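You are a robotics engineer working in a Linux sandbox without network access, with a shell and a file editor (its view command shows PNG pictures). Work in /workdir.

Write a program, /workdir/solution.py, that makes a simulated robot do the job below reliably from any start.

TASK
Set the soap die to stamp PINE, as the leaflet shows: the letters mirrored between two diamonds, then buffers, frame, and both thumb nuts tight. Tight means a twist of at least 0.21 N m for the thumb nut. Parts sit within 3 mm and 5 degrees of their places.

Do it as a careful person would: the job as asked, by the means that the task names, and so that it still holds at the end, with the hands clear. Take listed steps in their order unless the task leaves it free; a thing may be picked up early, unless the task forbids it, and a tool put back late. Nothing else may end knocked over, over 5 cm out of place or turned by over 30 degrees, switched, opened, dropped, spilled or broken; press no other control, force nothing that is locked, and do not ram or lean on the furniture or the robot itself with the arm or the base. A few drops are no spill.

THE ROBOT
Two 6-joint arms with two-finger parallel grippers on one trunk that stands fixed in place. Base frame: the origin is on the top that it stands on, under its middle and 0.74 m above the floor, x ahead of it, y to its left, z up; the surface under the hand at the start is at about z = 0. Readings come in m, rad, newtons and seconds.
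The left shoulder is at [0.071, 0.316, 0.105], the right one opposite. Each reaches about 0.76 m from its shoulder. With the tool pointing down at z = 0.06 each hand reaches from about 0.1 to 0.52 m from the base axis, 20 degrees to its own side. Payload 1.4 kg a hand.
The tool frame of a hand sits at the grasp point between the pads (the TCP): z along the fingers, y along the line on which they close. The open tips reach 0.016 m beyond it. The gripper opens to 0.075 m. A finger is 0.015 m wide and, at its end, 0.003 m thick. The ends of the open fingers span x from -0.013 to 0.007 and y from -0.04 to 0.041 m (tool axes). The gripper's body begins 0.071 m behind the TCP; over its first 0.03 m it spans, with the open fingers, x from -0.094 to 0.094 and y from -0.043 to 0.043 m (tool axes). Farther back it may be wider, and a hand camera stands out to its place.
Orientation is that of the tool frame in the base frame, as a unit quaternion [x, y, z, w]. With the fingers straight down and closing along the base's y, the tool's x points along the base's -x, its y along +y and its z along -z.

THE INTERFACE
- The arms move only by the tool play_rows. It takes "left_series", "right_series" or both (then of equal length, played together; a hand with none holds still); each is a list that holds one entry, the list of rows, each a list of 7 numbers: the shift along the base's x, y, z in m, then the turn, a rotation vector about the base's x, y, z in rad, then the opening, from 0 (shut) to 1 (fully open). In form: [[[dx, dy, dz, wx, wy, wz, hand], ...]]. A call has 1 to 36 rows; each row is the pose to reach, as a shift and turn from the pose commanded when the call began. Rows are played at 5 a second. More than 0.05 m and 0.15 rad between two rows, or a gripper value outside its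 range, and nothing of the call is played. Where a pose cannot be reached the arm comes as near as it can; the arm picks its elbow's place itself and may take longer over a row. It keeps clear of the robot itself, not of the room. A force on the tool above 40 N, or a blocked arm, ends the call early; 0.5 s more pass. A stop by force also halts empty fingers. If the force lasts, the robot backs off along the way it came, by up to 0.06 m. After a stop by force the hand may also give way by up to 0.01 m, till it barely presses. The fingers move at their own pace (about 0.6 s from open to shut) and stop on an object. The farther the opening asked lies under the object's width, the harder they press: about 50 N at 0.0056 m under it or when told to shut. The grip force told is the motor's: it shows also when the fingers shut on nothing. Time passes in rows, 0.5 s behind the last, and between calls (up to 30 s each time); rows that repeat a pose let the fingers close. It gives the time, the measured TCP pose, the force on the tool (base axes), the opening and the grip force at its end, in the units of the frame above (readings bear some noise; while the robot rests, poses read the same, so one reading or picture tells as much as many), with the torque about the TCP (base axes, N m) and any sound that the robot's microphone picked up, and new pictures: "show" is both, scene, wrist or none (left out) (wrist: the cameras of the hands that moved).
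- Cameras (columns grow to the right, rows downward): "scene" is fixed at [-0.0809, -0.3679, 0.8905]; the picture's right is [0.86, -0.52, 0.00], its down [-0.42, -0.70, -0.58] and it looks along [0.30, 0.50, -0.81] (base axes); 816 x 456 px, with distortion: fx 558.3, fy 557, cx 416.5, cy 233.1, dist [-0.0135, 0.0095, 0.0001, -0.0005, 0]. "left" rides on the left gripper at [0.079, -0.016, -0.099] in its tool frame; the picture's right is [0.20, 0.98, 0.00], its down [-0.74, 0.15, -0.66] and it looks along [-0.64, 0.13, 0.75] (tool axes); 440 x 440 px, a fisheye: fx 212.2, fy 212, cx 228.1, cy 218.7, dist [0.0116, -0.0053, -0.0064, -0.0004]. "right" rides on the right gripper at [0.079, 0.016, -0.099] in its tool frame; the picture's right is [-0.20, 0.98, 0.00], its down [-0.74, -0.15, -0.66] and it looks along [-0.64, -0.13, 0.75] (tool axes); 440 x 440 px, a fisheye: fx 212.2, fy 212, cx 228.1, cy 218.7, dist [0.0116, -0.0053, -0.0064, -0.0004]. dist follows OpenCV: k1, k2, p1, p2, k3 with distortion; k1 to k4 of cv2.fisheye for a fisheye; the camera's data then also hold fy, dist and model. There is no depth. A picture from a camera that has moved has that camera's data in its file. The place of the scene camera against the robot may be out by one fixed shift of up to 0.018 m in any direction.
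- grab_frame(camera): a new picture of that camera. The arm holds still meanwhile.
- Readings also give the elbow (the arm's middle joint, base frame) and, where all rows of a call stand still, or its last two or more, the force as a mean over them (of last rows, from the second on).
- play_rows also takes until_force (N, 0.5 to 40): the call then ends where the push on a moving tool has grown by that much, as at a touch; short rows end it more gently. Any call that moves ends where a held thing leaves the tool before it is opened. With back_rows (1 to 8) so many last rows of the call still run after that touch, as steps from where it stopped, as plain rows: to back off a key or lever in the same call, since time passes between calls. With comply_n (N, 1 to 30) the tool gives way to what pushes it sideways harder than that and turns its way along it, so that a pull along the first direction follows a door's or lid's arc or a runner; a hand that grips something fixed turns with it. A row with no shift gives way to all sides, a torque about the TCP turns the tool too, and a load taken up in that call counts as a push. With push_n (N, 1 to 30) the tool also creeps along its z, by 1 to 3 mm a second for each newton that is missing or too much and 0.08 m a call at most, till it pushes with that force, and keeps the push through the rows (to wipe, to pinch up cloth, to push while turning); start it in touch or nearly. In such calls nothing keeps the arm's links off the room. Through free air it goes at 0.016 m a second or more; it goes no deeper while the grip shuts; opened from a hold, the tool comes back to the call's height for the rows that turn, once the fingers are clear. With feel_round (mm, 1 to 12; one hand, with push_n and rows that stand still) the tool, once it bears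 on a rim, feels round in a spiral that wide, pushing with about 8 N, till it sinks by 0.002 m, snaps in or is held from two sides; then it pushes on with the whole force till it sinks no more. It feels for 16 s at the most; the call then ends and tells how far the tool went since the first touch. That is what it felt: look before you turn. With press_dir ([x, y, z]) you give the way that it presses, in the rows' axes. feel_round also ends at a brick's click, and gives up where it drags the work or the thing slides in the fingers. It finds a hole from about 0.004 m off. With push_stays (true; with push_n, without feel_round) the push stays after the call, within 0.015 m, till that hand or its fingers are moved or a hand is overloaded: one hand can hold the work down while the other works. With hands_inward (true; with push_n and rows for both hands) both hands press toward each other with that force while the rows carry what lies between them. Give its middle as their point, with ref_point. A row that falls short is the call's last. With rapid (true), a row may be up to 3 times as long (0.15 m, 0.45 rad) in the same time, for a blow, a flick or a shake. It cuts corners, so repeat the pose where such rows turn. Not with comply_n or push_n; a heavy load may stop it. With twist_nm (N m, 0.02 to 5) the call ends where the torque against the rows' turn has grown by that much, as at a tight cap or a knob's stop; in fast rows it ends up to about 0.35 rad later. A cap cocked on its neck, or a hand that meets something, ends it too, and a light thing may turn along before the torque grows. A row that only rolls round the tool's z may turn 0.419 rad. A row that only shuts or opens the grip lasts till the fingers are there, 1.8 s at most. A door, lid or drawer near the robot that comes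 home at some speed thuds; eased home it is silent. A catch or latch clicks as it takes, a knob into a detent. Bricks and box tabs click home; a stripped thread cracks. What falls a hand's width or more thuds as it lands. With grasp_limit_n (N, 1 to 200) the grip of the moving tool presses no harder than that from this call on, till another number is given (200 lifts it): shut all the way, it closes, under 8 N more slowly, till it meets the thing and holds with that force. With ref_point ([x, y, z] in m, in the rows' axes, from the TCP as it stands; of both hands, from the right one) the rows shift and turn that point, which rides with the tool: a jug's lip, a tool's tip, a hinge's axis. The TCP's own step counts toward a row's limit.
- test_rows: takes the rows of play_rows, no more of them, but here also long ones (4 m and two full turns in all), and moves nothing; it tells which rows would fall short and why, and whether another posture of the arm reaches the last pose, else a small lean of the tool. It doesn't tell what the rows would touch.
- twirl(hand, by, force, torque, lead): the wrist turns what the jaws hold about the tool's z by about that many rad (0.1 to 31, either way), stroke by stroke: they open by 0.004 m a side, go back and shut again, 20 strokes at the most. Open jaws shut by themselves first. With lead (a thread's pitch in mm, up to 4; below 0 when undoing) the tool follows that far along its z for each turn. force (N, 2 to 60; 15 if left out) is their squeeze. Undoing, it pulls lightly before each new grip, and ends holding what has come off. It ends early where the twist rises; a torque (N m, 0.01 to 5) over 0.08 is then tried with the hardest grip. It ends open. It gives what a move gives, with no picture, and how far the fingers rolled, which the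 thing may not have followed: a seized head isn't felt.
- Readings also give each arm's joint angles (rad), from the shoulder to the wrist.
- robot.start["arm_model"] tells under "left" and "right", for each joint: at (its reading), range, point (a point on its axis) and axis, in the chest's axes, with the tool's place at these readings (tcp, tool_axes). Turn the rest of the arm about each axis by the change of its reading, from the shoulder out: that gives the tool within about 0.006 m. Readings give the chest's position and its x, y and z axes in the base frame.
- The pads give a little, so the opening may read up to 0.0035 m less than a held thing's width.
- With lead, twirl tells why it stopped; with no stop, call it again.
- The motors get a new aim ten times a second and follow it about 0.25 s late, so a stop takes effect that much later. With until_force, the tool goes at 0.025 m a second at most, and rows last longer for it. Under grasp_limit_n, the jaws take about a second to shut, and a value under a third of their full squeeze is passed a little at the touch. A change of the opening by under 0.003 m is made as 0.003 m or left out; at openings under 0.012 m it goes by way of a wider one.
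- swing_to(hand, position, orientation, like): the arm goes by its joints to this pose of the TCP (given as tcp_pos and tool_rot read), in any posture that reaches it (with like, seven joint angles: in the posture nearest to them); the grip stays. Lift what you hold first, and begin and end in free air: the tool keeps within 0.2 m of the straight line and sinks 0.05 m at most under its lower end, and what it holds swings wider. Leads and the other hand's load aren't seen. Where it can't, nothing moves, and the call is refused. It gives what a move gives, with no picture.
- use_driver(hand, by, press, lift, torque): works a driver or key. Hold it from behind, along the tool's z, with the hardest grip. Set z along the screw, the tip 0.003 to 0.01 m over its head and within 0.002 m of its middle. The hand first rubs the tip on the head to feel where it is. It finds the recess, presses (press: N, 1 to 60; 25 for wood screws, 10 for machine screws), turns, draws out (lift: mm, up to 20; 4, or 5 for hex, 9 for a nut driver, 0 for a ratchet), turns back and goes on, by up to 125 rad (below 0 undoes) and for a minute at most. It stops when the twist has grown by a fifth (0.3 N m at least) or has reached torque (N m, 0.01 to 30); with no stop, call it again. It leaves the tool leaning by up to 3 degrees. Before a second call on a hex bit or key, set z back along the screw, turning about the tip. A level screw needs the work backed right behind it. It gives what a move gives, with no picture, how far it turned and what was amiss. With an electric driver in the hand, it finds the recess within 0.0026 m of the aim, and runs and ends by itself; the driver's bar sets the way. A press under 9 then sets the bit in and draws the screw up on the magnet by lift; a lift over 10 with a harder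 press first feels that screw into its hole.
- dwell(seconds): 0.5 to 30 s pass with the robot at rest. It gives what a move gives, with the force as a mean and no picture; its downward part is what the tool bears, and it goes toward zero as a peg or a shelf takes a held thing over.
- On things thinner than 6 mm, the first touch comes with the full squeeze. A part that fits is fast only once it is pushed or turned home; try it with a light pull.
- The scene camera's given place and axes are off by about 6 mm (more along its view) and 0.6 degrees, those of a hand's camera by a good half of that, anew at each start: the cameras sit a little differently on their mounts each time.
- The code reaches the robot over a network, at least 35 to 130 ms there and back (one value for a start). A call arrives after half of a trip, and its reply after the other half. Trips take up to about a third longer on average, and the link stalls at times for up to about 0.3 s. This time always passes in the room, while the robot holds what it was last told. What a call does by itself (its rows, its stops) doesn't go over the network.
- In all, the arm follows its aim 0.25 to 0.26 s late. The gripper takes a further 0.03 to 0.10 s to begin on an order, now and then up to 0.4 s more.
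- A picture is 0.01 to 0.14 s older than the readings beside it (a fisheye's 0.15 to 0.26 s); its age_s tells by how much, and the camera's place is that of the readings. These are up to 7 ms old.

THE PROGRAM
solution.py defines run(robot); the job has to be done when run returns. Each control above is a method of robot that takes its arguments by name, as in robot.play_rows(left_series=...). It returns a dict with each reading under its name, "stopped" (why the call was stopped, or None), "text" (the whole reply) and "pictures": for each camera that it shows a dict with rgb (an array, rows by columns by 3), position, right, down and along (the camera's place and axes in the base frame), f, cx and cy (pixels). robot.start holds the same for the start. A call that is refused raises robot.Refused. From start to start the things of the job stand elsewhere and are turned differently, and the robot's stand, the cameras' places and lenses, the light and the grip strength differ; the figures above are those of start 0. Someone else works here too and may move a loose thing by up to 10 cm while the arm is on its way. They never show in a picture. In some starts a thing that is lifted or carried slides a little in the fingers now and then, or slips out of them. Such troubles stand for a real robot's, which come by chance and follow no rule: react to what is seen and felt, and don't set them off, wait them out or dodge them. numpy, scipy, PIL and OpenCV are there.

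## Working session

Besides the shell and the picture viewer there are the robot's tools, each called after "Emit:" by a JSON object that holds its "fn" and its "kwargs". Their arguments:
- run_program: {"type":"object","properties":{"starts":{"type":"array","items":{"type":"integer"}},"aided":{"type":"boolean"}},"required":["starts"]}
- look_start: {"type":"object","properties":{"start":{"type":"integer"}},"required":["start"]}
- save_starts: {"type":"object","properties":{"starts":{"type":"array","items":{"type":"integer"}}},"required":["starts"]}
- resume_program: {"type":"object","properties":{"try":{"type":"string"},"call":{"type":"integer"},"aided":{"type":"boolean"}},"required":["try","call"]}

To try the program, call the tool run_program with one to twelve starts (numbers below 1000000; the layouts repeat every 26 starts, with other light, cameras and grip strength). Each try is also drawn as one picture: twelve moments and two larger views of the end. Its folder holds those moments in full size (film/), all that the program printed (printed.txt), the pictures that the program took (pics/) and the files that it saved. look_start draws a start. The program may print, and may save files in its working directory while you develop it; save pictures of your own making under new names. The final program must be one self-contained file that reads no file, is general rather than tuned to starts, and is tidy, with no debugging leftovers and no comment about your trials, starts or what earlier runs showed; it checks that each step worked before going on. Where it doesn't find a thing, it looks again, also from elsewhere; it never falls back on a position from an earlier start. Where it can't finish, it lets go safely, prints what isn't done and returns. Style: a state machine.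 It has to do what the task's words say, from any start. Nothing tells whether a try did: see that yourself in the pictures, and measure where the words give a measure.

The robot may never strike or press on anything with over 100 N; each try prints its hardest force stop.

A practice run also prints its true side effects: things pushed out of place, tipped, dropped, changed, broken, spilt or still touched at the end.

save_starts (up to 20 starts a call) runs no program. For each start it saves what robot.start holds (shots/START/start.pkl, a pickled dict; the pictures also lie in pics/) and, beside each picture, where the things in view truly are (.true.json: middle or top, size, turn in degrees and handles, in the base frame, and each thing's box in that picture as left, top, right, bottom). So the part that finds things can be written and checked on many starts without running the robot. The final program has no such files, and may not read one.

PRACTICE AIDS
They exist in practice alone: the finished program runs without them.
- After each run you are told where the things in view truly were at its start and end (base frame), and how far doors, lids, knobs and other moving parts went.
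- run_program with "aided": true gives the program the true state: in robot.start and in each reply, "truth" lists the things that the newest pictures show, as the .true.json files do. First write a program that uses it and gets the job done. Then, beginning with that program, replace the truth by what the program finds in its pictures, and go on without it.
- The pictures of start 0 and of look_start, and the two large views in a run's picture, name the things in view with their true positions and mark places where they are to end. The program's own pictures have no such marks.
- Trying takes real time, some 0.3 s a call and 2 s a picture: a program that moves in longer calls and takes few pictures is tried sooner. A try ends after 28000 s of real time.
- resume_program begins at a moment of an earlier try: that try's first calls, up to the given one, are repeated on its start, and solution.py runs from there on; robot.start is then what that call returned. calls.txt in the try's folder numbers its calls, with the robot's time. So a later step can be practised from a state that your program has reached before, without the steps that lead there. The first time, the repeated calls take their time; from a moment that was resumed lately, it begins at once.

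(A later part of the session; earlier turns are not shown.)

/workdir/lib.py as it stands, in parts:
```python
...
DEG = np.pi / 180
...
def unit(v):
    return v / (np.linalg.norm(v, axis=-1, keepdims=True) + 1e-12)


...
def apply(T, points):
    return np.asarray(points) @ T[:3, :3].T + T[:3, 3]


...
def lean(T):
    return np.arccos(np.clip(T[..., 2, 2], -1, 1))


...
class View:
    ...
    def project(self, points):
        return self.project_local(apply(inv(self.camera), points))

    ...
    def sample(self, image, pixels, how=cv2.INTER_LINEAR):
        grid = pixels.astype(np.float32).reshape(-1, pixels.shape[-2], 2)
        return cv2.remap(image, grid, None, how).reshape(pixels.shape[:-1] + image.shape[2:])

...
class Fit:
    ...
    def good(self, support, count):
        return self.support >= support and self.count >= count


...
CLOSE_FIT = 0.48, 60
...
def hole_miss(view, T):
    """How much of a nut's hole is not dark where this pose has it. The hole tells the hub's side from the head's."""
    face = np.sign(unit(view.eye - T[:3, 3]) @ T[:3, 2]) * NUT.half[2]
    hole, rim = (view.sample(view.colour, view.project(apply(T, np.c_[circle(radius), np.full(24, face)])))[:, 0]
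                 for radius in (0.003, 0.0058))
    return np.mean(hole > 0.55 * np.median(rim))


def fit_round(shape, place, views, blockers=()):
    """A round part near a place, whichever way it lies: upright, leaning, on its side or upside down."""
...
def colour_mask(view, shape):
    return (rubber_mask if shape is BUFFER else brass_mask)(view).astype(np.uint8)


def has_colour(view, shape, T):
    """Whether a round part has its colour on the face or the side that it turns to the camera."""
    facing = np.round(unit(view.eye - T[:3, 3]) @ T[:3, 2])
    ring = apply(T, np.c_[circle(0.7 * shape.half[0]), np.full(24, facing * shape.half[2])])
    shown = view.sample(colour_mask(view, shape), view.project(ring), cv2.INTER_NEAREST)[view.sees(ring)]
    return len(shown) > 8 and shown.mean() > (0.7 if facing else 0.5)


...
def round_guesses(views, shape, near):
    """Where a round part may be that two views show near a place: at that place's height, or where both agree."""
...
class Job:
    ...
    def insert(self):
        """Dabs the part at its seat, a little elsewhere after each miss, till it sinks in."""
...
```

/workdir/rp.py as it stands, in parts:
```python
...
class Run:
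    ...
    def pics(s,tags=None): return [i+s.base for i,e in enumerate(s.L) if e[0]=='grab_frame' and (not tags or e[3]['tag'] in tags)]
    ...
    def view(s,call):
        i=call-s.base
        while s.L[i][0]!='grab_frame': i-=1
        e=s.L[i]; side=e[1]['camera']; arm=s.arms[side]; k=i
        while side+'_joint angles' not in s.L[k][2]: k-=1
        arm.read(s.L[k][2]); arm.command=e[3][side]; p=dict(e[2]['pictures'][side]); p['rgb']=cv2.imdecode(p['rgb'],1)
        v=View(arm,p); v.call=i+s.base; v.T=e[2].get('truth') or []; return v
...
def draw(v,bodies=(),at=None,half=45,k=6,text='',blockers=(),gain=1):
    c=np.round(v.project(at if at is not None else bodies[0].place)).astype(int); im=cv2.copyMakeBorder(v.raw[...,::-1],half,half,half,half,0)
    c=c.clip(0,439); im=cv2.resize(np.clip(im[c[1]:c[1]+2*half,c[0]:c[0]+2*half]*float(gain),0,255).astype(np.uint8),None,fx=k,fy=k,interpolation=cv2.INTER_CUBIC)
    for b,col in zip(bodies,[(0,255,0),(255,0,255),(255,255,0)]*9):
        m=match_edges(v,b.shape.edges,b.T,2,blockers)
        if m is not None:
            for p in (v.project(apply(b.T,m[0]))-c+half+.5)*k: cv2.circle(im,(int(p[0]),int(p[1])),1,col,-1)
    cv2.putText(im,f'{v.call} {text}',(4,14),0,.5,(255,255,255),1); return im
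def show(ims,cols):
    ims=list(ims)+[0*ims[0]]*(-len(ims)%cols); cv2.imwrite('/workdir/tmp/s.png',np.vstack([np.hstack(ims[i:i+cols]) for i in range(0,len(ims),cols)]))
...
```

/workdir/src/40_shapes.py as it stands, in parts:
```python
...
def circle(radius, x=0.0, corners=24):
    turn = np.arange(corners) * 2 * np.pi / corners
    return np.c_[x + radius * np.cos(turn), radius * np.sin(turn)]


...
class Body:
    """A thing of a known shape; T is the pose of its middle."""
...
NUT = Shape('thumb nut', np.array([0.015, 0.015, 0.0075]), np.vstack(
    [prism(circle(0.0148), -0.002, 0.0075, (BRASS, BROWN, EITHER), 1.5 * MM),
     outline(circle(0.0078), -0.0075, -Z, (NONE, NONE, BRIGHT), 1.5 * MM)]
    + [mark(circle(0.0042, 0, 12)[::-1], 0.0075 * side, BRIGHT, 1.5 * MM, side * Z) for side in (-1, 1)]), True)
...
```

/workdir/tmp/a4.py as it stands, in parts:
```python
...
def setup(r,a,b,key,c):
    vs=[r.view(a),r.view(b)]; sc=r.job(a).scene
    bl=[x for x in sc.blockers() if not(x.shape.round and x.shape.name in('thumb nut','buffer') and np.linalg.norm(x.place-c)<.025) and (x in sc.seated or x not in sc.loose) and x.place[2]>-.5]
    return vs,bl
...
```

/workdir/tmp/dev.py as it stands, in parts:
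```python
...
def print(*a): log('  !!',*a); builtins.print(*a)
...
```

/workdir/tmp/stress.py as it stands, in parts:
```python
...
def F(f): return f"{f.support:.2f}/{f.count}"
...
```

View /workdir/runs/037_start200/film.png

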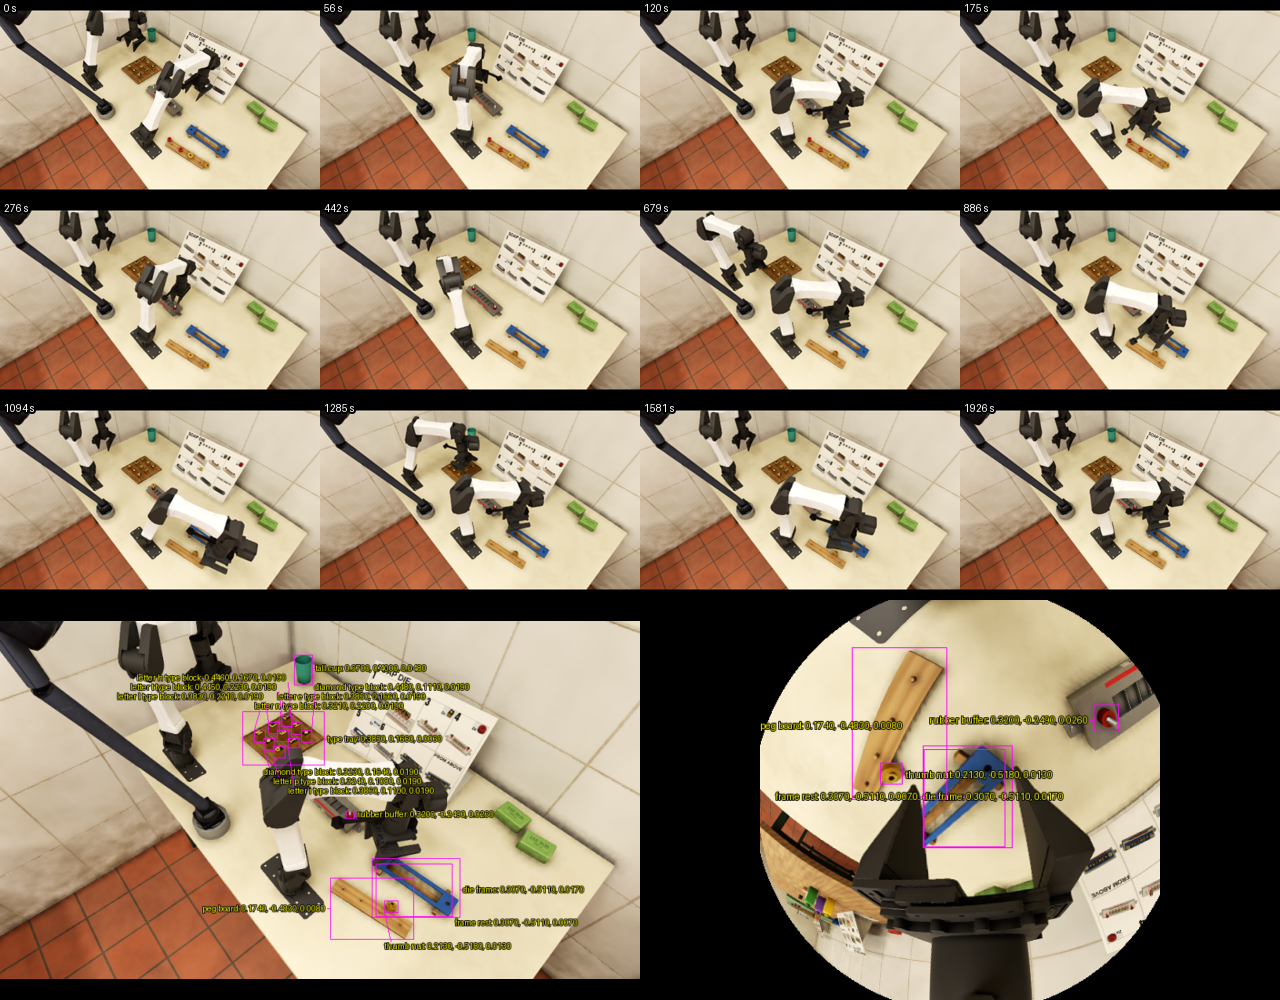

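```bash
cd /workdir && cut -c1-220 runs/037_start200/log.txt | head -60; cat tmp/a5.py; sed -n 1,80p rp.py
```

```text
63 112s P in pock tie_arms 
70 130s P in pock take_stock die[321,-149,10] fra[308,-511,17] P[325,109,19] I[387,110,19] dia[450,112,19] dia[323,165,19] E[386,166,19] H[448,168,19] N[322,221,19] L[384,223,19] T[447,225,19] buf[168,-458,14] thu[182,-5
77 145s left buff examine buffer [164,-376,14] lean 0 0.83/91 [([162, -376, 14], -10.0, 0)]
79 145s left buff plan buffer w22 right final cost 0.8 lean -0 x 0 [164,-376,14]->[321,-49,26] tilt 0->0 j6 26 5
84 154s left buff reach -0.5 0.3 -0.6 0.2 0.3 0.2 0.94/48 moved 0.1 -0.1 -0.1 0.0 0.0 1.2
87 160s left buff grasp held -0.2 0.0 -0.8 0.0 -0.2 0.0 0.95/48 open 0.0187 F 11.8
     held 88 0.6 -0.0 -0.6 -0.0 -0.2 -0.0 0.67/25 | slid -0.1 -0.1 0.8 -0.0 1.3 0.0 0.70/25  tz -0 tilt 0
DROP left buffer [160,-380,75]
  !! left buffer: the part has slipped out
92 163s left buff carry FAILED 0.70/25 off -0.1 0.1 -1.7 1.4 0.4 0.0
92 163s left buff recover 
95 168s left buff search ['[168,-458,14]', '[160,-380,14]']
101 175s left buff examine buffer [160,-380,14] lean 0 0.84/86 [([159, -380, 14], -10.0, 0)]
103 175s left buff plan buffer w22 right final cost 0.8 lean -0 x 0 [160,-380,14]->[321,-49,26] tilt 0->0 j6 29 5
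108 186s left buff reach -0.2 0.4 -0.4 0.4 0.2 0.1 0.92/43 moved 0.1 -0.2 -0.1 0.0 0.1 -0.1
111 192s left buff grasp held -0.1 0.0 -0.6 0.0 -0.4 0.0 0.91/43 open 0.0184 F 10.2
     held 112 -0.1 0.1 -0.5 -0.0 -0.3 -0.0 0.63/24 | slid -1.1 -0.0 1.1 -0.0 1.1 0.0 0.69/23  tz 1 tilt 0
     held 114 -0.1 0.1 -0.5 -0.0 -0.1 0.0 0.75/24 | slid -0.6 -0.0 0.4 -0.1 2.0 0.0 0.78/24  tz -0 tilt 1
     held 116 -0.1 0.0 -0.5 -0.0 -0.2 -0.0 0.78/24 | slid -1.0 -0.1 0.9 -0.1 1.3 0.0 0.83/24  tz -1 tilt 1
116 201s left buff aim miss 1.2 0.5 40.7 0.2 -0.3 0.0
   dab -4.9 5.9 32.2 0.4 -0.4 -0.1 rim 32 Fz 4.2
   felt 0.7
     held 121 -0.6 -0.0 0.3 -0.0 0.1 -0.0 0.85/24 | slid -0.9 -0.1 0.8 -0.0 1.6 0.0 0.86/24  tz 1 tilt 0
   dab -0.0 -1.0 25.4 -0.1 -0.2 0.1 rim 32 Fz -1.2
129 222s left buff check 0.99/21 off -0.3 0.4 0.0 -0.1 -0.0 -0.1 [([319, -50, 26], 113.0, 0)]
135 234s right buf examine buffer [169,-457,14] lean 0 0.85/78 [([167, -457, 14], -75.0, 0)]
137 234s right buf plan buffer w22 right final cost 0.8 lean -0 x 0 [169,-457,14]->[321,-249,26] tilt 0->0 j6 -3 1
142 242s right buf reach -0.5 -0.3 -0.7 0.2 -0.0 -0.3 0.92/39 moved -0.7 0.0 -0.1 0.0 0.0 1.2
145 248s right buf grasp held 0.8 0.0 -0.7 0.0 -0.0 0.0 0.96/39 open 0.0199 F 11.6
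     held 146 0.7 0.1 -0.7 -0.0 0.1 0.0 0.93/25 | slid 0.1 0.0 0.1 -0.0 1.0 0.0 0.93/25  tz 0 tilt 0
     held 148 0.7 0.1 -0.7 -0.0 0.2 0.0 0.91/25 | slid 0.3 0.1 -0.2 -0.0 1.1 0.0 0.92/25  tz -1 tilt 1
     held 150 0.7 0.1 -0.7 -0.0 0.1 0.0 0.95/25 | slid 0.2 0.0 0.0 -0.0 0.7 0.0 0.96/25  tz -0 tilt 1
150 254s right buf aim miss 1.0 0.1 38.0 -0.0 -0.0 -0.1
   dab -0.4 6.8 32.3 -0.0 -0.3 -0.0 rim 32 Fz 4.3
   felt 0.8
     held 155 0.1 0.0 0.1 -0.0 0.4 0.0 0.97/25 | slid 0.4 0.1 -0.3 -0.0 1.6 -0.0 0.98/25  tz -0 tilt 0
   dab 0.0 0.2 25.4 -0.2 0.1 0.1 rim 32 Fz -0.1
163 276s right buf check 0.99/22 off -0.0 0.7 -0.1 -0.1 -0.0 0.1 [([320, -249, 26], -9.0, 0)]
169 286s left thum examine thumb nut [181,-511,16] lean 0 0.87/180 [([181, -511, 16], -75.0, 0)]
171 286s left thum plan thumb nut w30 right final cost 0.0 lean -0 x 0 [181,-511,16]->[321,-49,45] tilt 0->0 j6 0 5
176 294s left thum reach -0.3 0.9 -1.0 0.1 0.1 0.0 0.84/90 moved -0.4 0.3 -0.0 0.0 0.0 0.1
179 298s left thum grasp held -0.2 0.0 -1.3 0.0 -0.1 0.0 0.77/90 open 0.0283 F 57.1
     held 180 -0.1 0.2 -1.2 0.1 0.1 0.0 0.75/52 | slid -0.4 0.1 -0.8 0.1 0.2 0.0 0.75/52  tz -1 tilt 0
DROP left thumb nut [196,-559,74]
  !! left thumb nut: the part has slipped out
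184 302s left thum carry FAILED 0.75/52 off 0.2 -0.1 -0.5 0.2 0.2 -0.0
184 302s left thum recover 
196 320s left thum search ['[209,-596,12]', '[215,-520,11]']
202 329s left thum examine thumb nut [208,-595,13] lean 44 0.76/184 [([208, -595, 12], 89.0, 44)]
204 329s left thum plan thumb nut w30 right RELAY cost 5.6 lean -38 x -8 [208,-595,13]->[180,0,16] tilt 44->25 j6 23 0
209 341s left thum reach -0.3 0.0 0.6 -0.0 -0.0 -0.1 0.69/92 moved -0.8 0.4 -1.5 0.5 0.3 -0.1
212 346s left thum grasp held -0.3 0.0 1.2 0.0 -0.2 0.0 0.70/92 open 0.0288 F 57.3
     held 213 -0.1 -0.0 1.2 0.1 -0.3 -0.0 0.58/53 | slid 0.6 0.1 -0.4 -0.0 -3.2 0.0 0.69/53  tz 1 tilt 45
     held 215 -0.2 0.0 1.2 0.0 -0.4 -0.0 0.54/53 | slid 1.0 0.1 -0.4 0.0 -0.4 -0.0 0.57/53  tz 1 tilt 26
219 363s left thum lay_down [([177, 0, 8], -102.0, 0)]
226 380s left thum examine thumb nut [179,1,8] lean 0 0.81/182 [([177, 0, 8], -102.0, 0)]
229 384s left thum plan thumb nut w30 right final cost 0.0 lean -0 x 0 [179,1,8]->[321,-49,45] tilt 0->0 j6 2 5
236 398s left thum reach -0.1 -0.9 -0.6 -0.1 0.1 0.0 0.84/90 moved -1.1 0.6 -0.1 -0.0 -0.0 -0.1
239 402s left thum grasp held -0.1 0.0 -0.6 0.0 -0.2 0.0 0.73/90 open 0.0288 F 57.0
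     held 240 -0.0 0.3 -0.6 0.1 -0.1 -0.0 0.82/56 | slid -0.2 0.2 -0.3 0.1 0.0 -0.0 0.82/56  tz 0 tilt 0
import sys; sys.path.insert(0,'tmp')
from a4 import *
def work2(items):
    r=Run(items[0][0]); out=[]
    for name,a,b,key,c,tilt in items:
        c=np.array(c); vs,bl=setup(r,a,b,key,c)
        for dz in (0,9):
            res=[]
            for L in (old,lib):
                f=exam(L,L.NUT,vs,c+dz*MM*Z,bl)
                res.append((round(lean(f.T)/DEG-tilt),((f.T[:3,3]-c)*1e3).round().astype(int).tolist(),F(f)) if f else None)
            out.append((name,a,b,dz,(c*1e3).astype(int).tolist(),tilt,res))
    return out
if __name__=='__main__':
    E=[e for e in pickle.load(open('tmp/exams.pkl','rb')) if e[3]=='nut' and not(e[0] in('031_start74','031_start76') and 80<e[5]<110)]
    E=[e for k,e in enumerate(E) if e[0]>'034' or k%(2 if e[5]>150 else 4)==0]
    with mp.Pool(2) as p: res=sum(p.map(work2,[list(g) for _,g in itertools.groupby(E,lambda e:e[0])],1),[])
    print(len(res),'bad old/new',[sum(bad(e[-1][k]) for e in res) for k in(0,1)])
    for e in res:
        if any(map(bad,e[-1])): print(*e[:2],*e[3:-1],*e[-1])
"""Run(name): replay of a dev run. .view(call), .truth(call,key,near), .job(call); draw(view,bodies)"""
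import pickle,glob,re,cv2,numpy as np,lib
from lib import *
np.set_printoptions(linewidth=200,suppress=True,precision=1)
SH={s.name:s for s in [LEAFLET,DIE,TRAY,BOARD,PEG,STUD,FRAME,BUFFER,NUT,*BLOCKS.values()]}
def S(step): return ' '.join('%.1f'%x for x in np.asarray(step)*[1e3,1e3,1e3,1/DEG,1/DEG,1/DEG])
def F(f): return f"{f.support:.2f}/{f.count}"
class U(pickle.Unpickler):
    def persistent_load(s,k): return SH[k[1]] if k[0]=='shape' else None if k[0]=='rec' else getattr(lib,k[1],lib.Job)
class Run:
    def __init__(s,name):
        s.dir=glob.glob('/workdir/runs/'+name)[0]; s.L=pickle.load(open(s.dir+'/log.pkl','rb')); s.base=s.L[0][1].get('base',0)
        s.snaps=sorted(int(re.findall(r'state_(\d+)',f)[0]) for f in glob.glob(s.dir+'/state_*.pkl')); s.j=s.job(0); s.arms={a.side:a for a in s.j.rig.arms}
    def job(s,call):
        n=max([k for k in s.snaps if k<=call] or s.snaps[:1]); return U(open(f'{s.dir}/state_{n}.pkl','rb')).load()[0]
    def pics(s,tags=None): return [i+s.base for i,e in enumerate(s.L) if e[0]=='grab_frame' and (not tags or e[3]['tag'] in tags)]
    def tag(s,call): return s.L[call-s.base][3]['tag']
    def view(s,call):
        i=call-s.base
        while s.L[i][0]!='grab_frame': i-=1
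        e=s.L[i]; side=e[1]['camera']; arm=s.arms[side]; k=i
        while side+'_joint angles' not in s.L[k][2]: k-=1
        arm.read(s.L[k][2]); arm.command=e[3][side]; p=dict(e[2]['pictures'][side]); p['rgb']=cv2.imdecode(p['rgb'],1)
        v=View(arm,p); v.call=i+s.base; v.T=e[2].get('truth') or []; return v
def truth(v,key,near):
    T=[t for t in v.T if key in t['name']]
    return min(T,key=lambda t:np.linalg.norm(np.array(t['centre'])-near)) if T else None
def key_of(shape): return {'frame':'die frame','buffer':'buffer','thumb nut':'nut','diamond':'diamond'}.get(shape.name,'letter '+shape.name.lower())
def draw(v,bodies=(),at=None,half=45,k=6,text='',blockers=(),gain=1):
    c=np.round(v.project(at if at is not None else bodies[0].place)).astype(int); im=cv2.copyMakeBorder(v.raw[...,::-1],half,half,half,half,0)
    c=c.clip(0,439); im=cv2.resize(np.clip(im[c[1]:c[1]+2*half,c[0]:c[0]+2*half]*float(gain),0,255).astype(np.uint8),None,fx=k,fy=k,interpolation=cv2.INTER_CUBIC)
    for b,col in zip(bodies,[(0,255,0),(255,0,255),(255,255,0)]*9):
        m=match_edges(v,b.shape.edges,b.T,2,blockers)
        if m is not None:
            for p in (v.project(apply(b.T,m[0]))-c+half+.5)*k: cv2.circle(im,(int(p[0]),int(p[1])),1,col,-1)
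    cv2.putText(im,f'{v.call} {text}',(4,14),0,.5,(255,255,255),1); return im
def show(ims,cols):
    ims=list(ims)+[0*ims[0]]*(-len(ims)%cols); cv2.imwrite('/workdir/tmp/s.png',np.vstack([np.hstack(ims[i:i+cols]) for i in range(0,len(ims),cols)]))
def upgraded(name):
    """Run whose calibration is solved anew with the present error model"""
    r=Run(name)
    for a in r.j.rig.arms:
        if len(a.errors)!=len(ERROR_MEAN): a.home,a.home_load=a.chain(HOME)[0][:3,3],a.load(HOME); a.errors=ERROR_MEAN.copy()
    r.j.scene.calibrate(8); return r
```

```bash
cd /workdir && ls src; grep -n "def " src/6*.py src/5*.py src/8*.py | head -150
```

```text
10_geometry.py
20_arm.py
30_view.py
40_shapes.py
45_fit.py
50_calibration.py
60_finding.py
70_motion.py
75_grasps.py
80_scene.py
85_hands.py
90_job.py
src/60_finding.py:9:def patches(view, mask, z, least):
src/60_finding.py:23:def best_fit(fits):
src/60_finding.py:27:def find_die(view):
src/60_finding.py:36:def find_frame(view, levels=(0.019,)):
src/60_finding.py:45:def wood_mask(view):
src/60_finding.py:50:def find_tray(view):
src/60_finding.py:56:def find_board(view):
src/60_finding.py:63:def cell_grid(corner, cell, counts, z):
src/60_finding.py:67:def find_leaflet(views, die):
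src/60_finding.py:79:    def along(strip):
src/60_finding.py:88:def glyph_templates(turns=36, reach=18):
src/60_finding.py:106:def level_grid(middle, half, z, step=MM):
src/60_finding.py:112:def read_glyph(view, middle, z):
src/60_finding.py:124:def is_black(colours):
src/60_finding.py:128:def glyph_places(view, middle, half, z):
src/60_finding.py:140:def rubber_mask(view):
src/60_finding.py:145:def brass_mask(view):
src/60_finding.py:151:def surfaces(shape):
src/60_finding.py:156:def face_up(shape, T):
src/60_finding.py:161:def fit_level(shape, T, height, views, blockers=()):
src/60_finding.py:165:def set_down(shape, found, views, blockers):
src/60_finding.py:176:def hole_miss(view, T):
src/60_finding.py:184:def fit_round(shape, place, views, blockers=()):
src/60_finding.py:186:    def merit(found):
src/60_finding.py:189:    def fits(ways):
src/60_finding.py:202:def fit_leaning(shape, T, views, blockers=()):
src/60_finding.py:210:def colour_mask(view, shape):
src/60_finding.py:214:def has_colour(view, shape, T):
src/60_finding.py:222:def round_places(view, shape, z=0.012):
src/60_finding.py:235:def round_guesses(views, shape, near):
src/60_finding.py:246:def find_round(shape, near, views, blockers):
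src/60_finding.py:256:def find_blocks(view, middle, half):
src/60_finding.py:268:def bare_places(view, middle, half):
src/60_finding.py:276:def plate_evidence(view, T, blockers):
src/60_finding.py:283:def brass_middle(views, near, blockers):
src/60_finding.py:293:def fit_fallen(shape, T, brass, views, blockers):
src/60_finding.py:306:def shows_table(view, points):
src/50_calibration.py:8:def table_white(views):
src/50_calibration.py:15:def find_finger_tips(views):
src/50_calibration.py:35:    def __init__(self, arms):
src/50_calibration.py:40:    def add(self, view, body, found):
src/50_calibration.py:46:    def arm_misses(self, arm, errors, places):
src/50_calibration.py:54:    def solve(self, rounds=3):
src/50_calibration.py:79:    def _sighting_misses(self, arm, bodies, step):
src/50_calibration.py:87:    def _tip_misses(self, arm, bodies, step):
src/80_scene.py:13:    def __init__(self, rig):
src/80_scene.py:22:    def die(self):
src/80_scene.py:26:    def studs(self):
src/80_scene.py:29:    def nearest_arm(self, place):
src/80_scene.py:32:    def obstacles(self, without=None):
src/80_scene.py:42:    def blockers(self):
src/80_scene.py:45:    def home(self, shape):
src/80_scene.py:50:    def before_leaflet(self, place):
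src/80_scene.py:56:    def overview(self, arm):
src/80_scene.py:60:    def learn_cameras(self):
src/80_scene.py:69:    def calibrate(self, rounds=3):
src/80_scene.py:74:    def find_landmarks(self, views):
src/80_scene.py:89:    def sight_landmarks(self, view):
src/80_scene.py:101:    def die_in(self, view, blockers=()):
src/80_scene.py:107:    def note(self, body):
src/80_scene.py:119:    def forget(self, body):
src/80_scene.py:122:    def weed(self, view):
src/80_scene.py:130:    def scan(self, view, shapes):
src/80_scene.py:149:    def scan_fallen(self, view, shape):
src/80_scene.py:157:    def stood_in_tray(self, block, view):
src/80_scene.py:166:    def find_stands(self, views):
src/80_scene.py:176:    def free_places(self, shape, without=None):
src/85_hands.py:15:    def __init__(self, arm, shape, width, T):
src/85_hands.py:20:    def present(self):
src/85_hands.py:24:    def body(self):
src/85_hands.py:28:    def hull(self):
src/85_hands.py:31:    def sight(self, view, blockers):
src/85_hands.py:48:    def hangs_lower(self, depth):
src/85_hands.py:57:    def __init__(self, rig, arm, stud, tool):
src/85_hands.py:67:    def tools(self, rolls, press=0.0):
src/85_hands.py:70:    def roll_to(self, roll, press=0.0, **options):
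src/85_hands.py:77:    def nudge(self, angle, press=0.0):
src/85_hands.py:83:    def open(self):
src/85_hands.py:86:    def shut(self):
```

```bash
cd /workdir && sed -n 138,256p src/60_finding.py; cat tmp/a4.py; grep -n "def examine" -A45 src/90_job.py | head -120
```

```text
def rubber_mask(view):
    red, green, _ = np.moveaxis(view.colour, -1, 0)
    return (red > 2.9 * green) & (red > 50)


def brass_mask(view):
    smooth = cv2.GaussianBlur(view.colour, (0, 0), 0.8)
    red, green, _ = np.moveaxis(smooth, -1, 0)
    return (smooth @ CONTRASTS[BRASS] > 4 + 0.1 * red) & (red > 0.98 * green) & (red > 50)


def surfaces(shape):
    """The heights on which a loose part may stand: the table's and that of its own stand."""
    return np.array([0, {BUFFER: 0.008, NUT: 0.008, FRAME: 0.014}.get(shape, TRAY_FLOOR)])


def face_up(shape, T):
    """A buffer is the same either way up."""
    return T @ np.diag([1, -1, -1, 1]) if shape is BUFFER and T[2, 2] < 0 else T


def fit_level(shape, T, height, views, blockers=()):
    return fit(shape, upright(T, height), views, spread((5, 5, 0.4), (0.4, 0.4, 6)), blockers, (5, 3, 2, 2))


def set_down(shape, found, views, blockers):
    """The fit of a part that stands level on a surface, where the pictures bear that out."""
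    heights = surfaces(shape) + shape.half[2]
    height = heights[np.argmin(np.abs(heights - found.T[2, 3]))]
    if lean(found.T) < 12 * DEG and abs(height - found.T[2, 3]) < 4 * MM:
        level = fit_level(shape, found.T, height, views, blockers)
        if level.support > found.support - 0.06:
            return level
    return found


def hole_miss(view, T):
    """How much of a nut's hole is not dark where this pose has it. The hole tells the hub's side from the head's."""
    face = np.sign(unit(view.eye - T[:3, 3]) @ T[:3, 2]) * NUT.half[2]
    hole, rim = (view.sample(view.colour, view.project(apply(T, np.c_[circle(radius), np.full(24, face)])))[:, 0]
                 for radius in (0.003, 0.0058))
    return np.mean(hole > 0.55 * np.median(rim))


def fit_round(shape, place, views, blockers=()):
    """A round part near a place, whichever way it lies: upright, leaning, on its side or upside down."""
    def merit(found):
        return found.support - (0.2 * np.mean([hole_miss(view, found.T) for view in views]) if shape is NUT else 0)

    def fits(ways):
        sides = turned(0 * Z, 180 * Y) if shape is NUT else turned(0 * Z)
        return [fit(shape, flat(*place, turn * DEG) @ pose(rot(Y * tip * DEG)) @ side, views, spread((7, 7, 4), 15),
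                    blockers, (7, 4, 2, 2)) for tip, turn in ways for side in sides]

    best = max(fits([(0, 0)]), key=merit)
    if merit(best) < 0.72 or np.sin(lean(best.T)) > np.sin(8 * DEG):
        tipped = [(40, k * 45) for k in range(8)] + [(90, k * 30) for k in range(6)]
        best = max([best] + fits(tipped), key=merit)
    best.T = face_up(shape, best.T)
    return set_down(shape, best, views, blockers)


def fit_leaning(shape, T, views, blockers=()):
    """A block or the frame near a pose, level or leaning a little."""
    tip = (8 if shape is FRAME else 22) * DEG
    guesses = [T] + [moved(T, (0, 0, 0, *(tip * way), 0)) for way in circle(1, corners=8)]
    fits = [fit(shape, guess, views, spread(7, 10), blockers, (8, 5, 3, 2, 2)) for guess in guesses]
    return set_down(shape, max(fits, key=lambda found: found.support), views, blockers)


def colour_mask(view, shape):
    return (rubber_mask if shape is BUFFER else brass_mask)(view).astype(np.uint8)


def has_colour(view, shape, T):
    """Whether a round part has its colour on the face or the side that it turns to the camera."""
    facing = np.round(unit(view.eye - T[:3, 3]) @ T[:3, 2])
    ring = apply(T, np.c_[circle(0.7 * shape.half[0]), np.full(24, facing * shape.half[2])])
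    shown = view.sample(colour_mask(view, shape), view.project(ring), cv2.INTER_NEAREST)[view.sees(ring)]
    return len(shown) > 8 and shown.mean() > (0.7 if facing else 0.5)


def round_places(view, shape, z=0.012):
    """Where the picture has patches of a round part's colour and size, if its middle is at the height z.
    A long patch may be two parts that touch."""
    mask = cv2.morphologyEx(colour_mask(view, shape), cv2.MORPH_OPEN, np.ones((2, 2), np.uint8)) > 0
    radius, places = shape.half[0], []
    for T, length, width, _ in patches(view, mask, z + 0.006, 30):
        if 1.1 < length / radius < 3.8 and width > 0.009:
            places.append(apply(T, -0.006 * Z))
        if 3 < length / radius < 6 and width > 1.4 * radius:
            places += [apply(T, end * (length / 2 - radius) * X - 0.006 * Z) for end in (-1, 1)]
    return places


def round_guesses(views, shape, near):
    """Where a round part may be that two views show near a place: at that place's height, or where both agree."""
    places = [place for view in views for place in round_places(view, shape, near[2])]
    yield min(places, key=lambda place: np.linalg.norm(place - near), default=near)
    pairs = [pair for z in np.arange(0.008, 0.06, 0.006)
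             for pair in itertools.product(*(round_places(view, shape, z) for view in views))]
    if pairs:
        misses = [4 * np.linalg.norm(first - second) + np.linalg.norm(first - near) for first, second in pairs]
        yield np.mean(pairs[np.argmin(misses)], 0)


def find_round(shape, near, views, blockers):
    """The round part that two close views show near a place, unless it is a known one."""
    fits = [fit_round(shape, place, views, blockers) for place in round_guesses(views, shape, near)
            if all(body.distance(place) > 0 for body in blockers if body.shape is shape)]
    fits = [found for found in fits
            if found.good(*CLOSE_FIT) and any(has_colour(view, shape, found.T) for view in views)]
    same = [found for found in fits if np.linalg.norm(found.T[:3, 3] - fits[0].T[:3, 3]) < 0.015]
    return max(same, key=lambda found: found.support, default=None)


def find_blocks(view, middle, half):
# scores fit_round on the collected examinations
import sys
from rp import *
import pickle,multiprocessing as mp,importlib.util,itertools
sp=importlib.util.spec_from_file_location('old','/workdir/tmp/lib_032.py'); old=importlib.util.module_from_spec(sp); sys.modules['old']=old; sp.loader.exec_module(old)
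def exam(L,shape,vs,near,bl):
    if L is lib: return L.find_round(shape,near,vs,bl)
    fits=(L.fit_round(shape,p,vs,bl) for p in L.round_guesses(vs,shape,near))
    return next((f for f in fits if f.good(.48,60) and any(L.has_colour(v,shape,f.T) for v in vs)),None)
def setup(r,a,b,key,c):
    vs=[r.view(a),r.view(b)]; sc=r.job(a).scene
    bl=[x for x in sc.blockers() if not(x.shape.round and x.shape.name in('thumb nut','buffer') and np.linalg.norm(x.place-c)<.025) and (x in sc.seated or x not in sc.loose) and x.place[2]>-.5]
    return vs,bl
def work(items):
    r=Run(items[0][0]); out=[]
    for name,a,b,key,c,tilt in items:
        c=np.array(c); vs,bl=setup(r,a,b,key,c); res=[]
        near=c+np.random.default_rng(a).normal(0,.003,3)
        for L in (old,lib):
            f=exam(L,L.NUT if key=='nut' else L.BUFFER,vs,near,bl)
            t=tilt if key=='nut' else min(tilt,180-tilt)
            res.append((round(lean(f.T)/DEG-t),((f.T[:3,3]-c)*1e3).round().astype(int).tolist(),F(f)) if f else None)
        out.append((name,a,b,key,(c*1e3).astype(int).tolist(),tilt,res))
    return out
def bad(x): return x is None or abs(x[0])>14 or np.linalg.norm(x[1])>7
if __name__=='__main__':
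    E=[e for e in pickle.load(open('tmp/exams.pkl','rb')) if e[3] in sys.argv[1:]]
    with mp.Pool(8) as p: res=sum(p.map(work,[list(g) for _,g in itertools.groupby(E,lambda e:e[0])],1),[])
    pickle.dump(res,open('tmp/exam_res.pkl','wb'))
    print(len(res),'bad old/new',[sum(bad(e[-1][k]) for e in res) for k in(0,1)])
    for e in res:
        if any(map(bad,e[-1])): print(*e[:2],*e[3:-1],*e[-1])
241:    def examine(self):
242-        """Looks closely at a round part or the frame, to see how it lies."""
243-        part, shape = self.part, self.part.shape
244-        self.scene.forget(part)
245-        views, blockers = self.look_closely((-45, 45)), self.scene.blockers()
246-        if shape is FRAME:
247-            return self.judge(shape, fit_leaning(shape, part.T, views, blockers))
248-        return self.judge(shape, find_round(shape, part.place, views, blockers))
249-
250:    def examine_block(self):
251-        """Looks closely at a block and reads its glyph; if none shows on top, looks at it from all round."""
252-        part = self.part
253-        self.scene.forget(part)
254-        views, blockers = self.look_closely((-45, 45)), self.scene.blockers()
255-        for block in (block for view in views for block in find_blocks(view, part.place, 0.03)):
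256-            if np.linalg.norm(block.place - part.place) < 0.02:
257-                return self.judge(block.shape, fit_leaning(block.shape, block.T, views, blockers))
258-        views += self.look_closely((50, 150, -50, -150), 0.065)
259-        brass, witnesses = brass_middle(views, part.place, blockers)
260-        found = fit_fallen(part.shape, part.T, brass, views, blockers)
261-        if not found.good(*CLOSE_FIT) and witnesses >= 3 and self.worth_fetching(brass):
262-            return self.fetch(brass - 4 * MM * Z)
263-        return self.judge(part.shape, found)
264-
265-    def worth_fetching(self, place):
266-        """A part is taken by feel if it lies in the way on the die, or once all else has failed."""
267-        return self.scene.die.distance(place) < 0.03 or not self.step.wants_all_parts
268-
269-    def fetch(self, place):
270-        self.part = Body(LUMP, flat(*place, heading(self.scene.die.T)))
271-        return self.plan
272-
273-    def judge(self, shape, found):
274-        """Keeps what was found at the examined part's place, and remembers it if that is not the part."""
275-        if found and found.good(*CLOSE_FIT):
276-            self.scene.note(Body(shape, found.T))
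277-        if not any(np.linalg.norm(body.place - self.part.place) < 0.012 for body in self.candidates()):
278-            self.scene.phantoms.append(self.part)
279-        self.examined = True
280-        return self.locate
281-
282-    # ---- picking it up
283-
284-    def plan(self):
285-        scene, part = self.scene, self.part
286-        if part.shape in BOTH_WAYS_UP:
287-            way = heading(scene.die.T) if part.shape is FRAME else self.type_heading
288-            if np.cos(heading(part.T) - (way if self.clue is None else heading(self.clue))) < 0:
289-                part.T = part.T @ flat(yaw=np.pi)
290-        self.move = self.allowed_move(lambda: Planner(scene, part, self.step).move())
291-        if not self.move:
292-            self.lose_part()
293-            if part.shape not in (FRAME, LUMP) and self.worth_fetching(part.place):
294-                return self.fetch(part.place)
295-            self.step.wants_all_parts = False
```

```bash
cd /workdir && cat > tmp/b1.py <<'E'
from rp import *
r=Run('037_start200')
for c in (5,60,168,195,201,310,312,314,584,888,1008):
    try:
        v=r.view(c); print(v.call,[(t['name'],np.round(np.array(t['centre'])*1e3).tolist(),{k:t[k] for k in t if k not in('name','centre','box','size')}) for t in v.T if 'nut' in t['name']])
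    except Exception as e: print(c,e)
P=[c for c in r.pics() if 309<c<316 or 580<c<587 or 883<c<890]
print(P)
ims=[draw(r.view(c),at=np.array([.213,-.518,.013]),half=35,k=6) for c in P]
show(ims,3)
E
./py tmp/b1.py
```

```text
5 [('thumb nut', [181.0, -511.0, 16.0], {'yaw': -75.0, 'tilt': 0, 'foot_top_z': [0.008, 0.023]}), ('thumb nut', [208.0, -595.0, 12.0], {'yaw': 90.0, 'tilt': 45, 'foot_top_z': [-0.005, 0.03]})]
60 [('thumb nut', [181.0, -511.0, 16.0], {'yaw': -75.0, 'tilt': 0, 'foot_top_z': [0.008, 0.023]}), ('thumb nut', [208.0, -595.0, 12.0], {'yaw': 90.0, 'tilt': 45, 'foot_top_z': [-0.005, 0.03]})]
166 [('thumb nut', [181.0, -511.0, 16.0], {'yaw': -75.0, 'tilt': 0, 'foot_top_z': [0.008, 0.023]}), ('thumb nut', [208.0, -595.0, 12.0], {'yaw': 90.0, 'tilt': 45, 'foot_top_z': [-0.005, 0.03]})]
193 [('thumb nut', [213.0, -518.0, 13.0], {'yaw': 38.0, 'tilt': 155, 'foot_top_z': [-0.002, 0.028]}), ('thumb nut', [208.0, -595.0, 12.0], {'yaw': 89.0, 'tilt': 44, 'foot_top_z': [-0.006, 0.03]})]
199 [('thumb nut', [213.0, -518.0, 13.0], {'yaw': 38.0, 'tilt': 155, 'foot_top_z': [-0.002, 0.028]}), ('thumb nut', [208.0, -595.0, 12.0], {'yaw': 89.0, 'tilt': 44, 'foot_top_z': [-0.006, 0.03]})]
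309 [('thumb nut', [213.0, -518.0, 13.0], {'yaw': 38.0, 'tilt': 156, 'foot_top_z': [-0.002, 0.028]}), ('thumb nut', [320.0, -50.0, 52.0], {'yaw': 26.0, 'tilt': 0, 'foot_top_z': [0.045, 0.06]})]
312 [('thumb nut', [213.0, -518.0, 13.0], {'yaw': 38.0, 'tilt': 156, 'foot_top_z': [-0.002, 0.028]}), ('thumb nut', [320.0, -50.0, 52.0], {'yaw': 26.0, 'tilt': 0, 'foot_top_z': [0.045, 0.06]})]
312 [('thumb nut', [213.0, -518.0, 13.0], {'yaw': 38.0, 'tilt': 156, 'foot_top_z': [-0.002, 0.028]}), ('thumb nut', [320.0, -50.0, 52.0], {'yaw': 26.0, 'tilt': 0, 'foot_top_z': [0.045, 0.06]})]
583 [('thumb nut', [213.0, -518.0, 13.0], {'yaw': 38.0, 'tilt': 156, 'foot_top_z': [-0.002, 0.028]}), ('thumb nut', [320.0, -50.0, 52.0], {'yaw': 26.0, 'tilt': 0, 'foot_top_z': [0.045, 0.06]})]
886 [('thumb nut', [213.0, -518.0, 13.0], {'yaw': 38.0, 'tilt': 156, 'foot_top_z': [-0.002, 0.028]}), ('thumb nut', [320.0, -50.0, 52.0], {'yaw': 26.0, 'tilt': 0, 'foot_top_z': [0.045, 0.06]})]
1007 [('thumb nut', [213.0, -518.0, 13.0], {'yaw': 38.0, 'tilt': 156, 'foot_top_z': [-0.002, 0.028]}), ('thumb nut', [320.0, -50.0, 52.0], {'yaw': 26.0, 'tilt': 0, 'foot_top_z': [0.045, 0.06]})]
[312, 315, 583, 586, 886, 889]
```

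View /workdir/tmp/s.png

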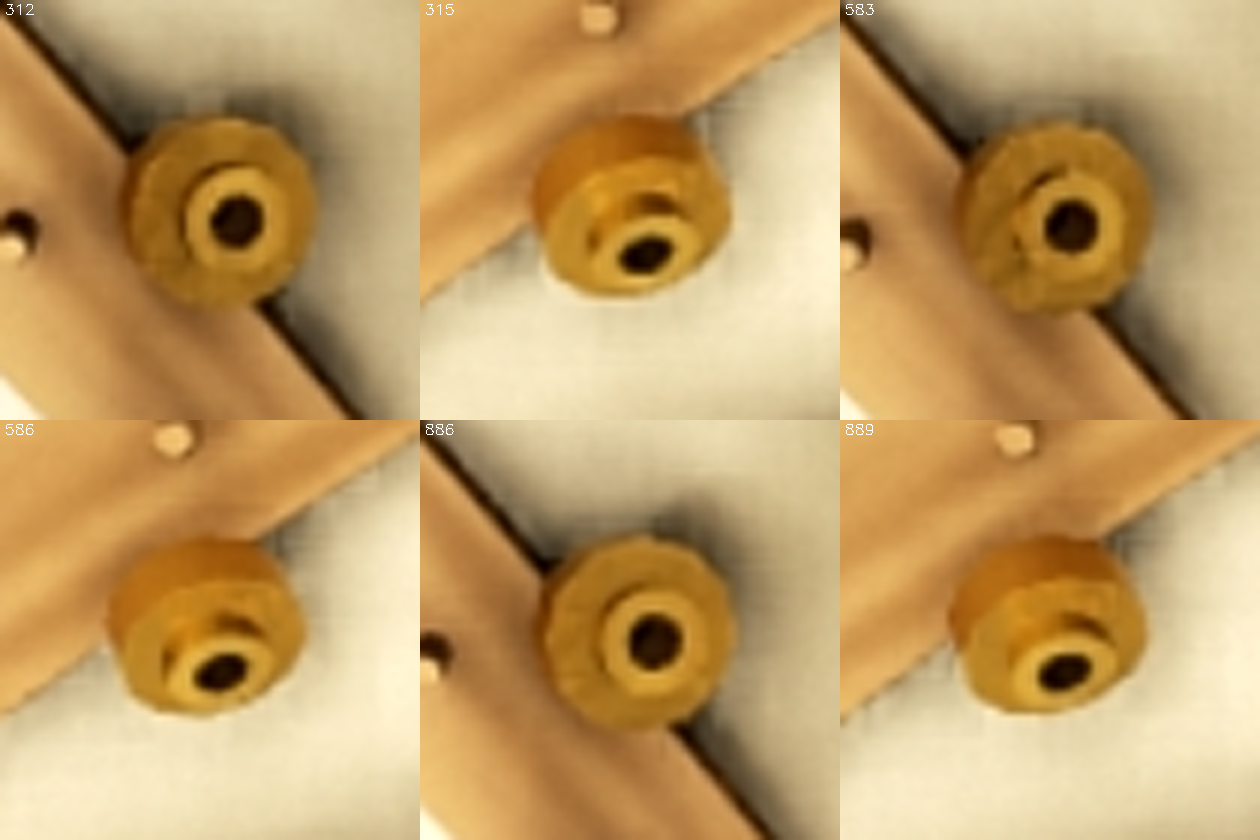

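```bash
cd /workdir && cat > tmp/b2.py <<'E'
import sys; sys.path.insert(0,'tmp')
from a4 import *
r=Run('037_start200')
c=np.array([.213,-.518,.013])
print(CLOSE_FIT)
ims=[]
for a,b in ((312,315),(583,586),(886,889)):
    vs,bl=setup(r,a,b,'nut',c)
    print([(x.shape.name,(x.place*1e3).round().tolist()) for x in bl])
    for g in round_guesses(vs,NUT,np.array([.215,-.520,.011])):
        f=fit_round(NUT,g,vs,bl)
        print(a,g*1e3,f.T[:3,3]*1e3,lean(f.T)/DEG,F(f),f.good(*CLOSE_FIT),[has_colour(v,NUT,f.T) for v in vs],[hole_miss(v,f.T) for v in vs])
        for v in vs:
            facing = np.round(unit(v.eye - f.T[:3, 3]) @ f.T[:3, 2])
            ring = apply(f.T, np.c_[circle(0.7 * NUT.half[0]), np.full(24, facing * NUT.half[2])])
            print('   ',facing,v.sample(colour_mask(v, NUT), v.project(ring), cv2.INTER_NEAREST).mean())
    ims+=[draw(v,[Body(NUT,f.T)],half=35,k=6) for v in vs]
show(ims,3)
E
./py tmp/b2.py; grep -n "NUT = " -B3 -A12 src/40_shapes.py
```

```text
(0.48, 60)
[('die', [321.0, -149.0, 10.0]), ('leaflet', [695.0, -191.0, 107.0]), ('stud', [321.0, -49.0, 36.0]), ('stud', [321.0, -249.0, 36.0]), ('buffer', [321.0, -49.0, 26.0]), ('buffer', [321.0, -249.0, 26.0]), ('thumb nut', [321.0, -49.0, 45.0]), ('tray', [387.0, 167.0, 6.0]), ('bar', [321.0, -594.0, 7.0]), ('bar', [308.0, -511.0, 7.0]), ('bar', [295.0, -429.0, 7.0]), ('peg board', [176.0, -485.0, 4.0]), ('peg', [197.0, -566.0, 8.0]), ('peg', [183.0, -512.0, 8.0]), ('peg', [169.0, -457.0, 8.0]), ('peg', [155.0, -403.0, 8.0])]
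312 [ 215.5 -518.    11. ] [ 214.  -518.4   13.5] 156.99334086987565 0.85/201 True [np.False_, np.False_] [np.float64(0.0), np.float64(0.0)]
    -1.0 0.08333333333333333
    -1.0 0.375
312 [ 217.3 -520.6    8. ] [ 214.  -518.4   13.5] 156.95634359917258 0.84/199 True [np.False_, np.False_] [np.float64(0.0), np.float64(0.0)]
    -1.0 0.041666666666666664
    -1.0 0.375
[('die', [321.0, -149.0, 10.0]), ('leaflet', [695.0, -191.0, 107.0]), ('stud', [321.0, -49.0, 36.0]), ('stud', [321.0, -249.0, 36.0]), ('buffer', [321.0, -49.0, 26.0]), ('buffer', [321.0, -249.0, 26.0]), ('thumb nut', [321.0, -49.0, 45.0]), ('tray', [386.0, 169.0, 6.0]), ('bar', [321.0, -594.0, 7.0]), ('bar', [308.0, -511.0, 7.0]), ('bar', [295.0, -429.0, 7.0]), ('peg board', [175.0, -483.0, 4.0]), ('peg', [196.0, -564.0, 8.0]), ('peg', [182.0, -510.0, 8.0]), ('peg', [168.0, -455.0, 8.0]), ('peg', [155.0, -401.0, 8.0])]
583 [ 215.8 -518.6   11. ] [ 213.7 -518.8   13.5] 156.71588434827203 0.83/199 True [np.False_, np.False_] [np.float64(0.0), np.float64(0.0)]
    -1.0 0.08333333333333333
    -1.0 0.2916666666666667
583 [ 218.7 -520.9    8. ] [ 213.7 -518.7   13.5] 157.12463649094914 0.82/197 True [np.False_, np.False_] [np.float64(0.0), np.float64(0.0)]
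    -1.0 0.125
    -1.0 0.3333333333333333
[('die', [321.0, -149.0, 10.0]), ('leaflet', [695.0, -191.0, 107.0]), ('stud', [321.0, -49.0, 36.0]), ('stud', [321.0, -249.0, 36.0]), ('buffer', [321.0, -49.0, 26.0]), ('buffer', [321.0, -249.0, 26.0]), ('thumb nut', [321.0, -49.0, 45.0]), ('tray', [385.0, 166.0, 6.0]), ('bar', [321.0, -594.0, 7.0]), ('bar', [308.0, -511.0, 7.0]), ('bar', [295.0, -429.0, 7.0]), ('peg board', [175.0, -483.0, 4.0]), ('peg', [196.0, -565.0, 8.0]), ('peg', [182.0, -510.0, 8.0]), ('peg', [168.0, -456.0, 8.0]), ('peg', [154.0, -402.0, 8.0])]
886 [ 215.7 -517.8   11. ] [ 213.8 -518.6   13.4] 156.13516871727825 0.86/202 True [np.False_, np.False_] [np.float64(0.0), np.float64(0.0)]
    -1.0 0.041666666666666664
    -1.0 0.375
886 [ 215.6 -520.3   14. ] [ 213.8 -518.6   13.4] 156.54004098096138 0.86/200 True [np.False_, np.False_] [np.float64(0.0), np.float64(0.0)]
    -1.0 0.125
    -1.0 0.4166666666666667
127-BUFFER = Shape('buffer', np.array([0.011, 0.011, 0.006]), np.vstack(
128-    [prism(circle(0.011), -0.006, 0.006, (RUBBER, RUBBER, NONE), 1.5 * MM)]
129-    + [mark(circle(0.0043, 0, 12)[::-1], 0.006 * side, RUBBER, 1.5 * MM, side * Z) for side in (-1, 1)]), True)
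130:NUT = Shape('thumb nut', np.array([0.015, 0.015, 0.0075]), np.vstack(
131-    [prism(circle(0.0148), -0.002, 0.0075, (BRASS, BROWN, EITHER), 1.5 * MM),
132-     outline(circle(0.0078), -0.0075, -Z, (NONE, NONE, BRIGHT), 1.5 * MM)]
133-    + [mark(circle(0.0042, 0, 12)[::-1], 0.0075 * side, BRIGHT, 1.5 * MM, side * Z) for side in (-1, 1)]), True)
134-
135-
136-def glyph_outlines(w=8.4, h=11.45, t=4.25):
137-    """The outlines of the mirrored glyphs on upright blocks, in mm."""
138-    v, g, m = w - t, h - t, t / 2
139-    return {
140-        'diamond': [[(0, -9.85), (7.55, 0), (0, 9.85), (-7.55, 0)]],
141-        'P': [[(v, -h), (w, -h), (w, h), (-4.75, h), (-w, 8.55), (-w, -0.25), (-4.75, -3.1), (v, -3.1)],
142-              [(-v, 1.1), (-v, g), (v, g), (v, 1.1)]],
```

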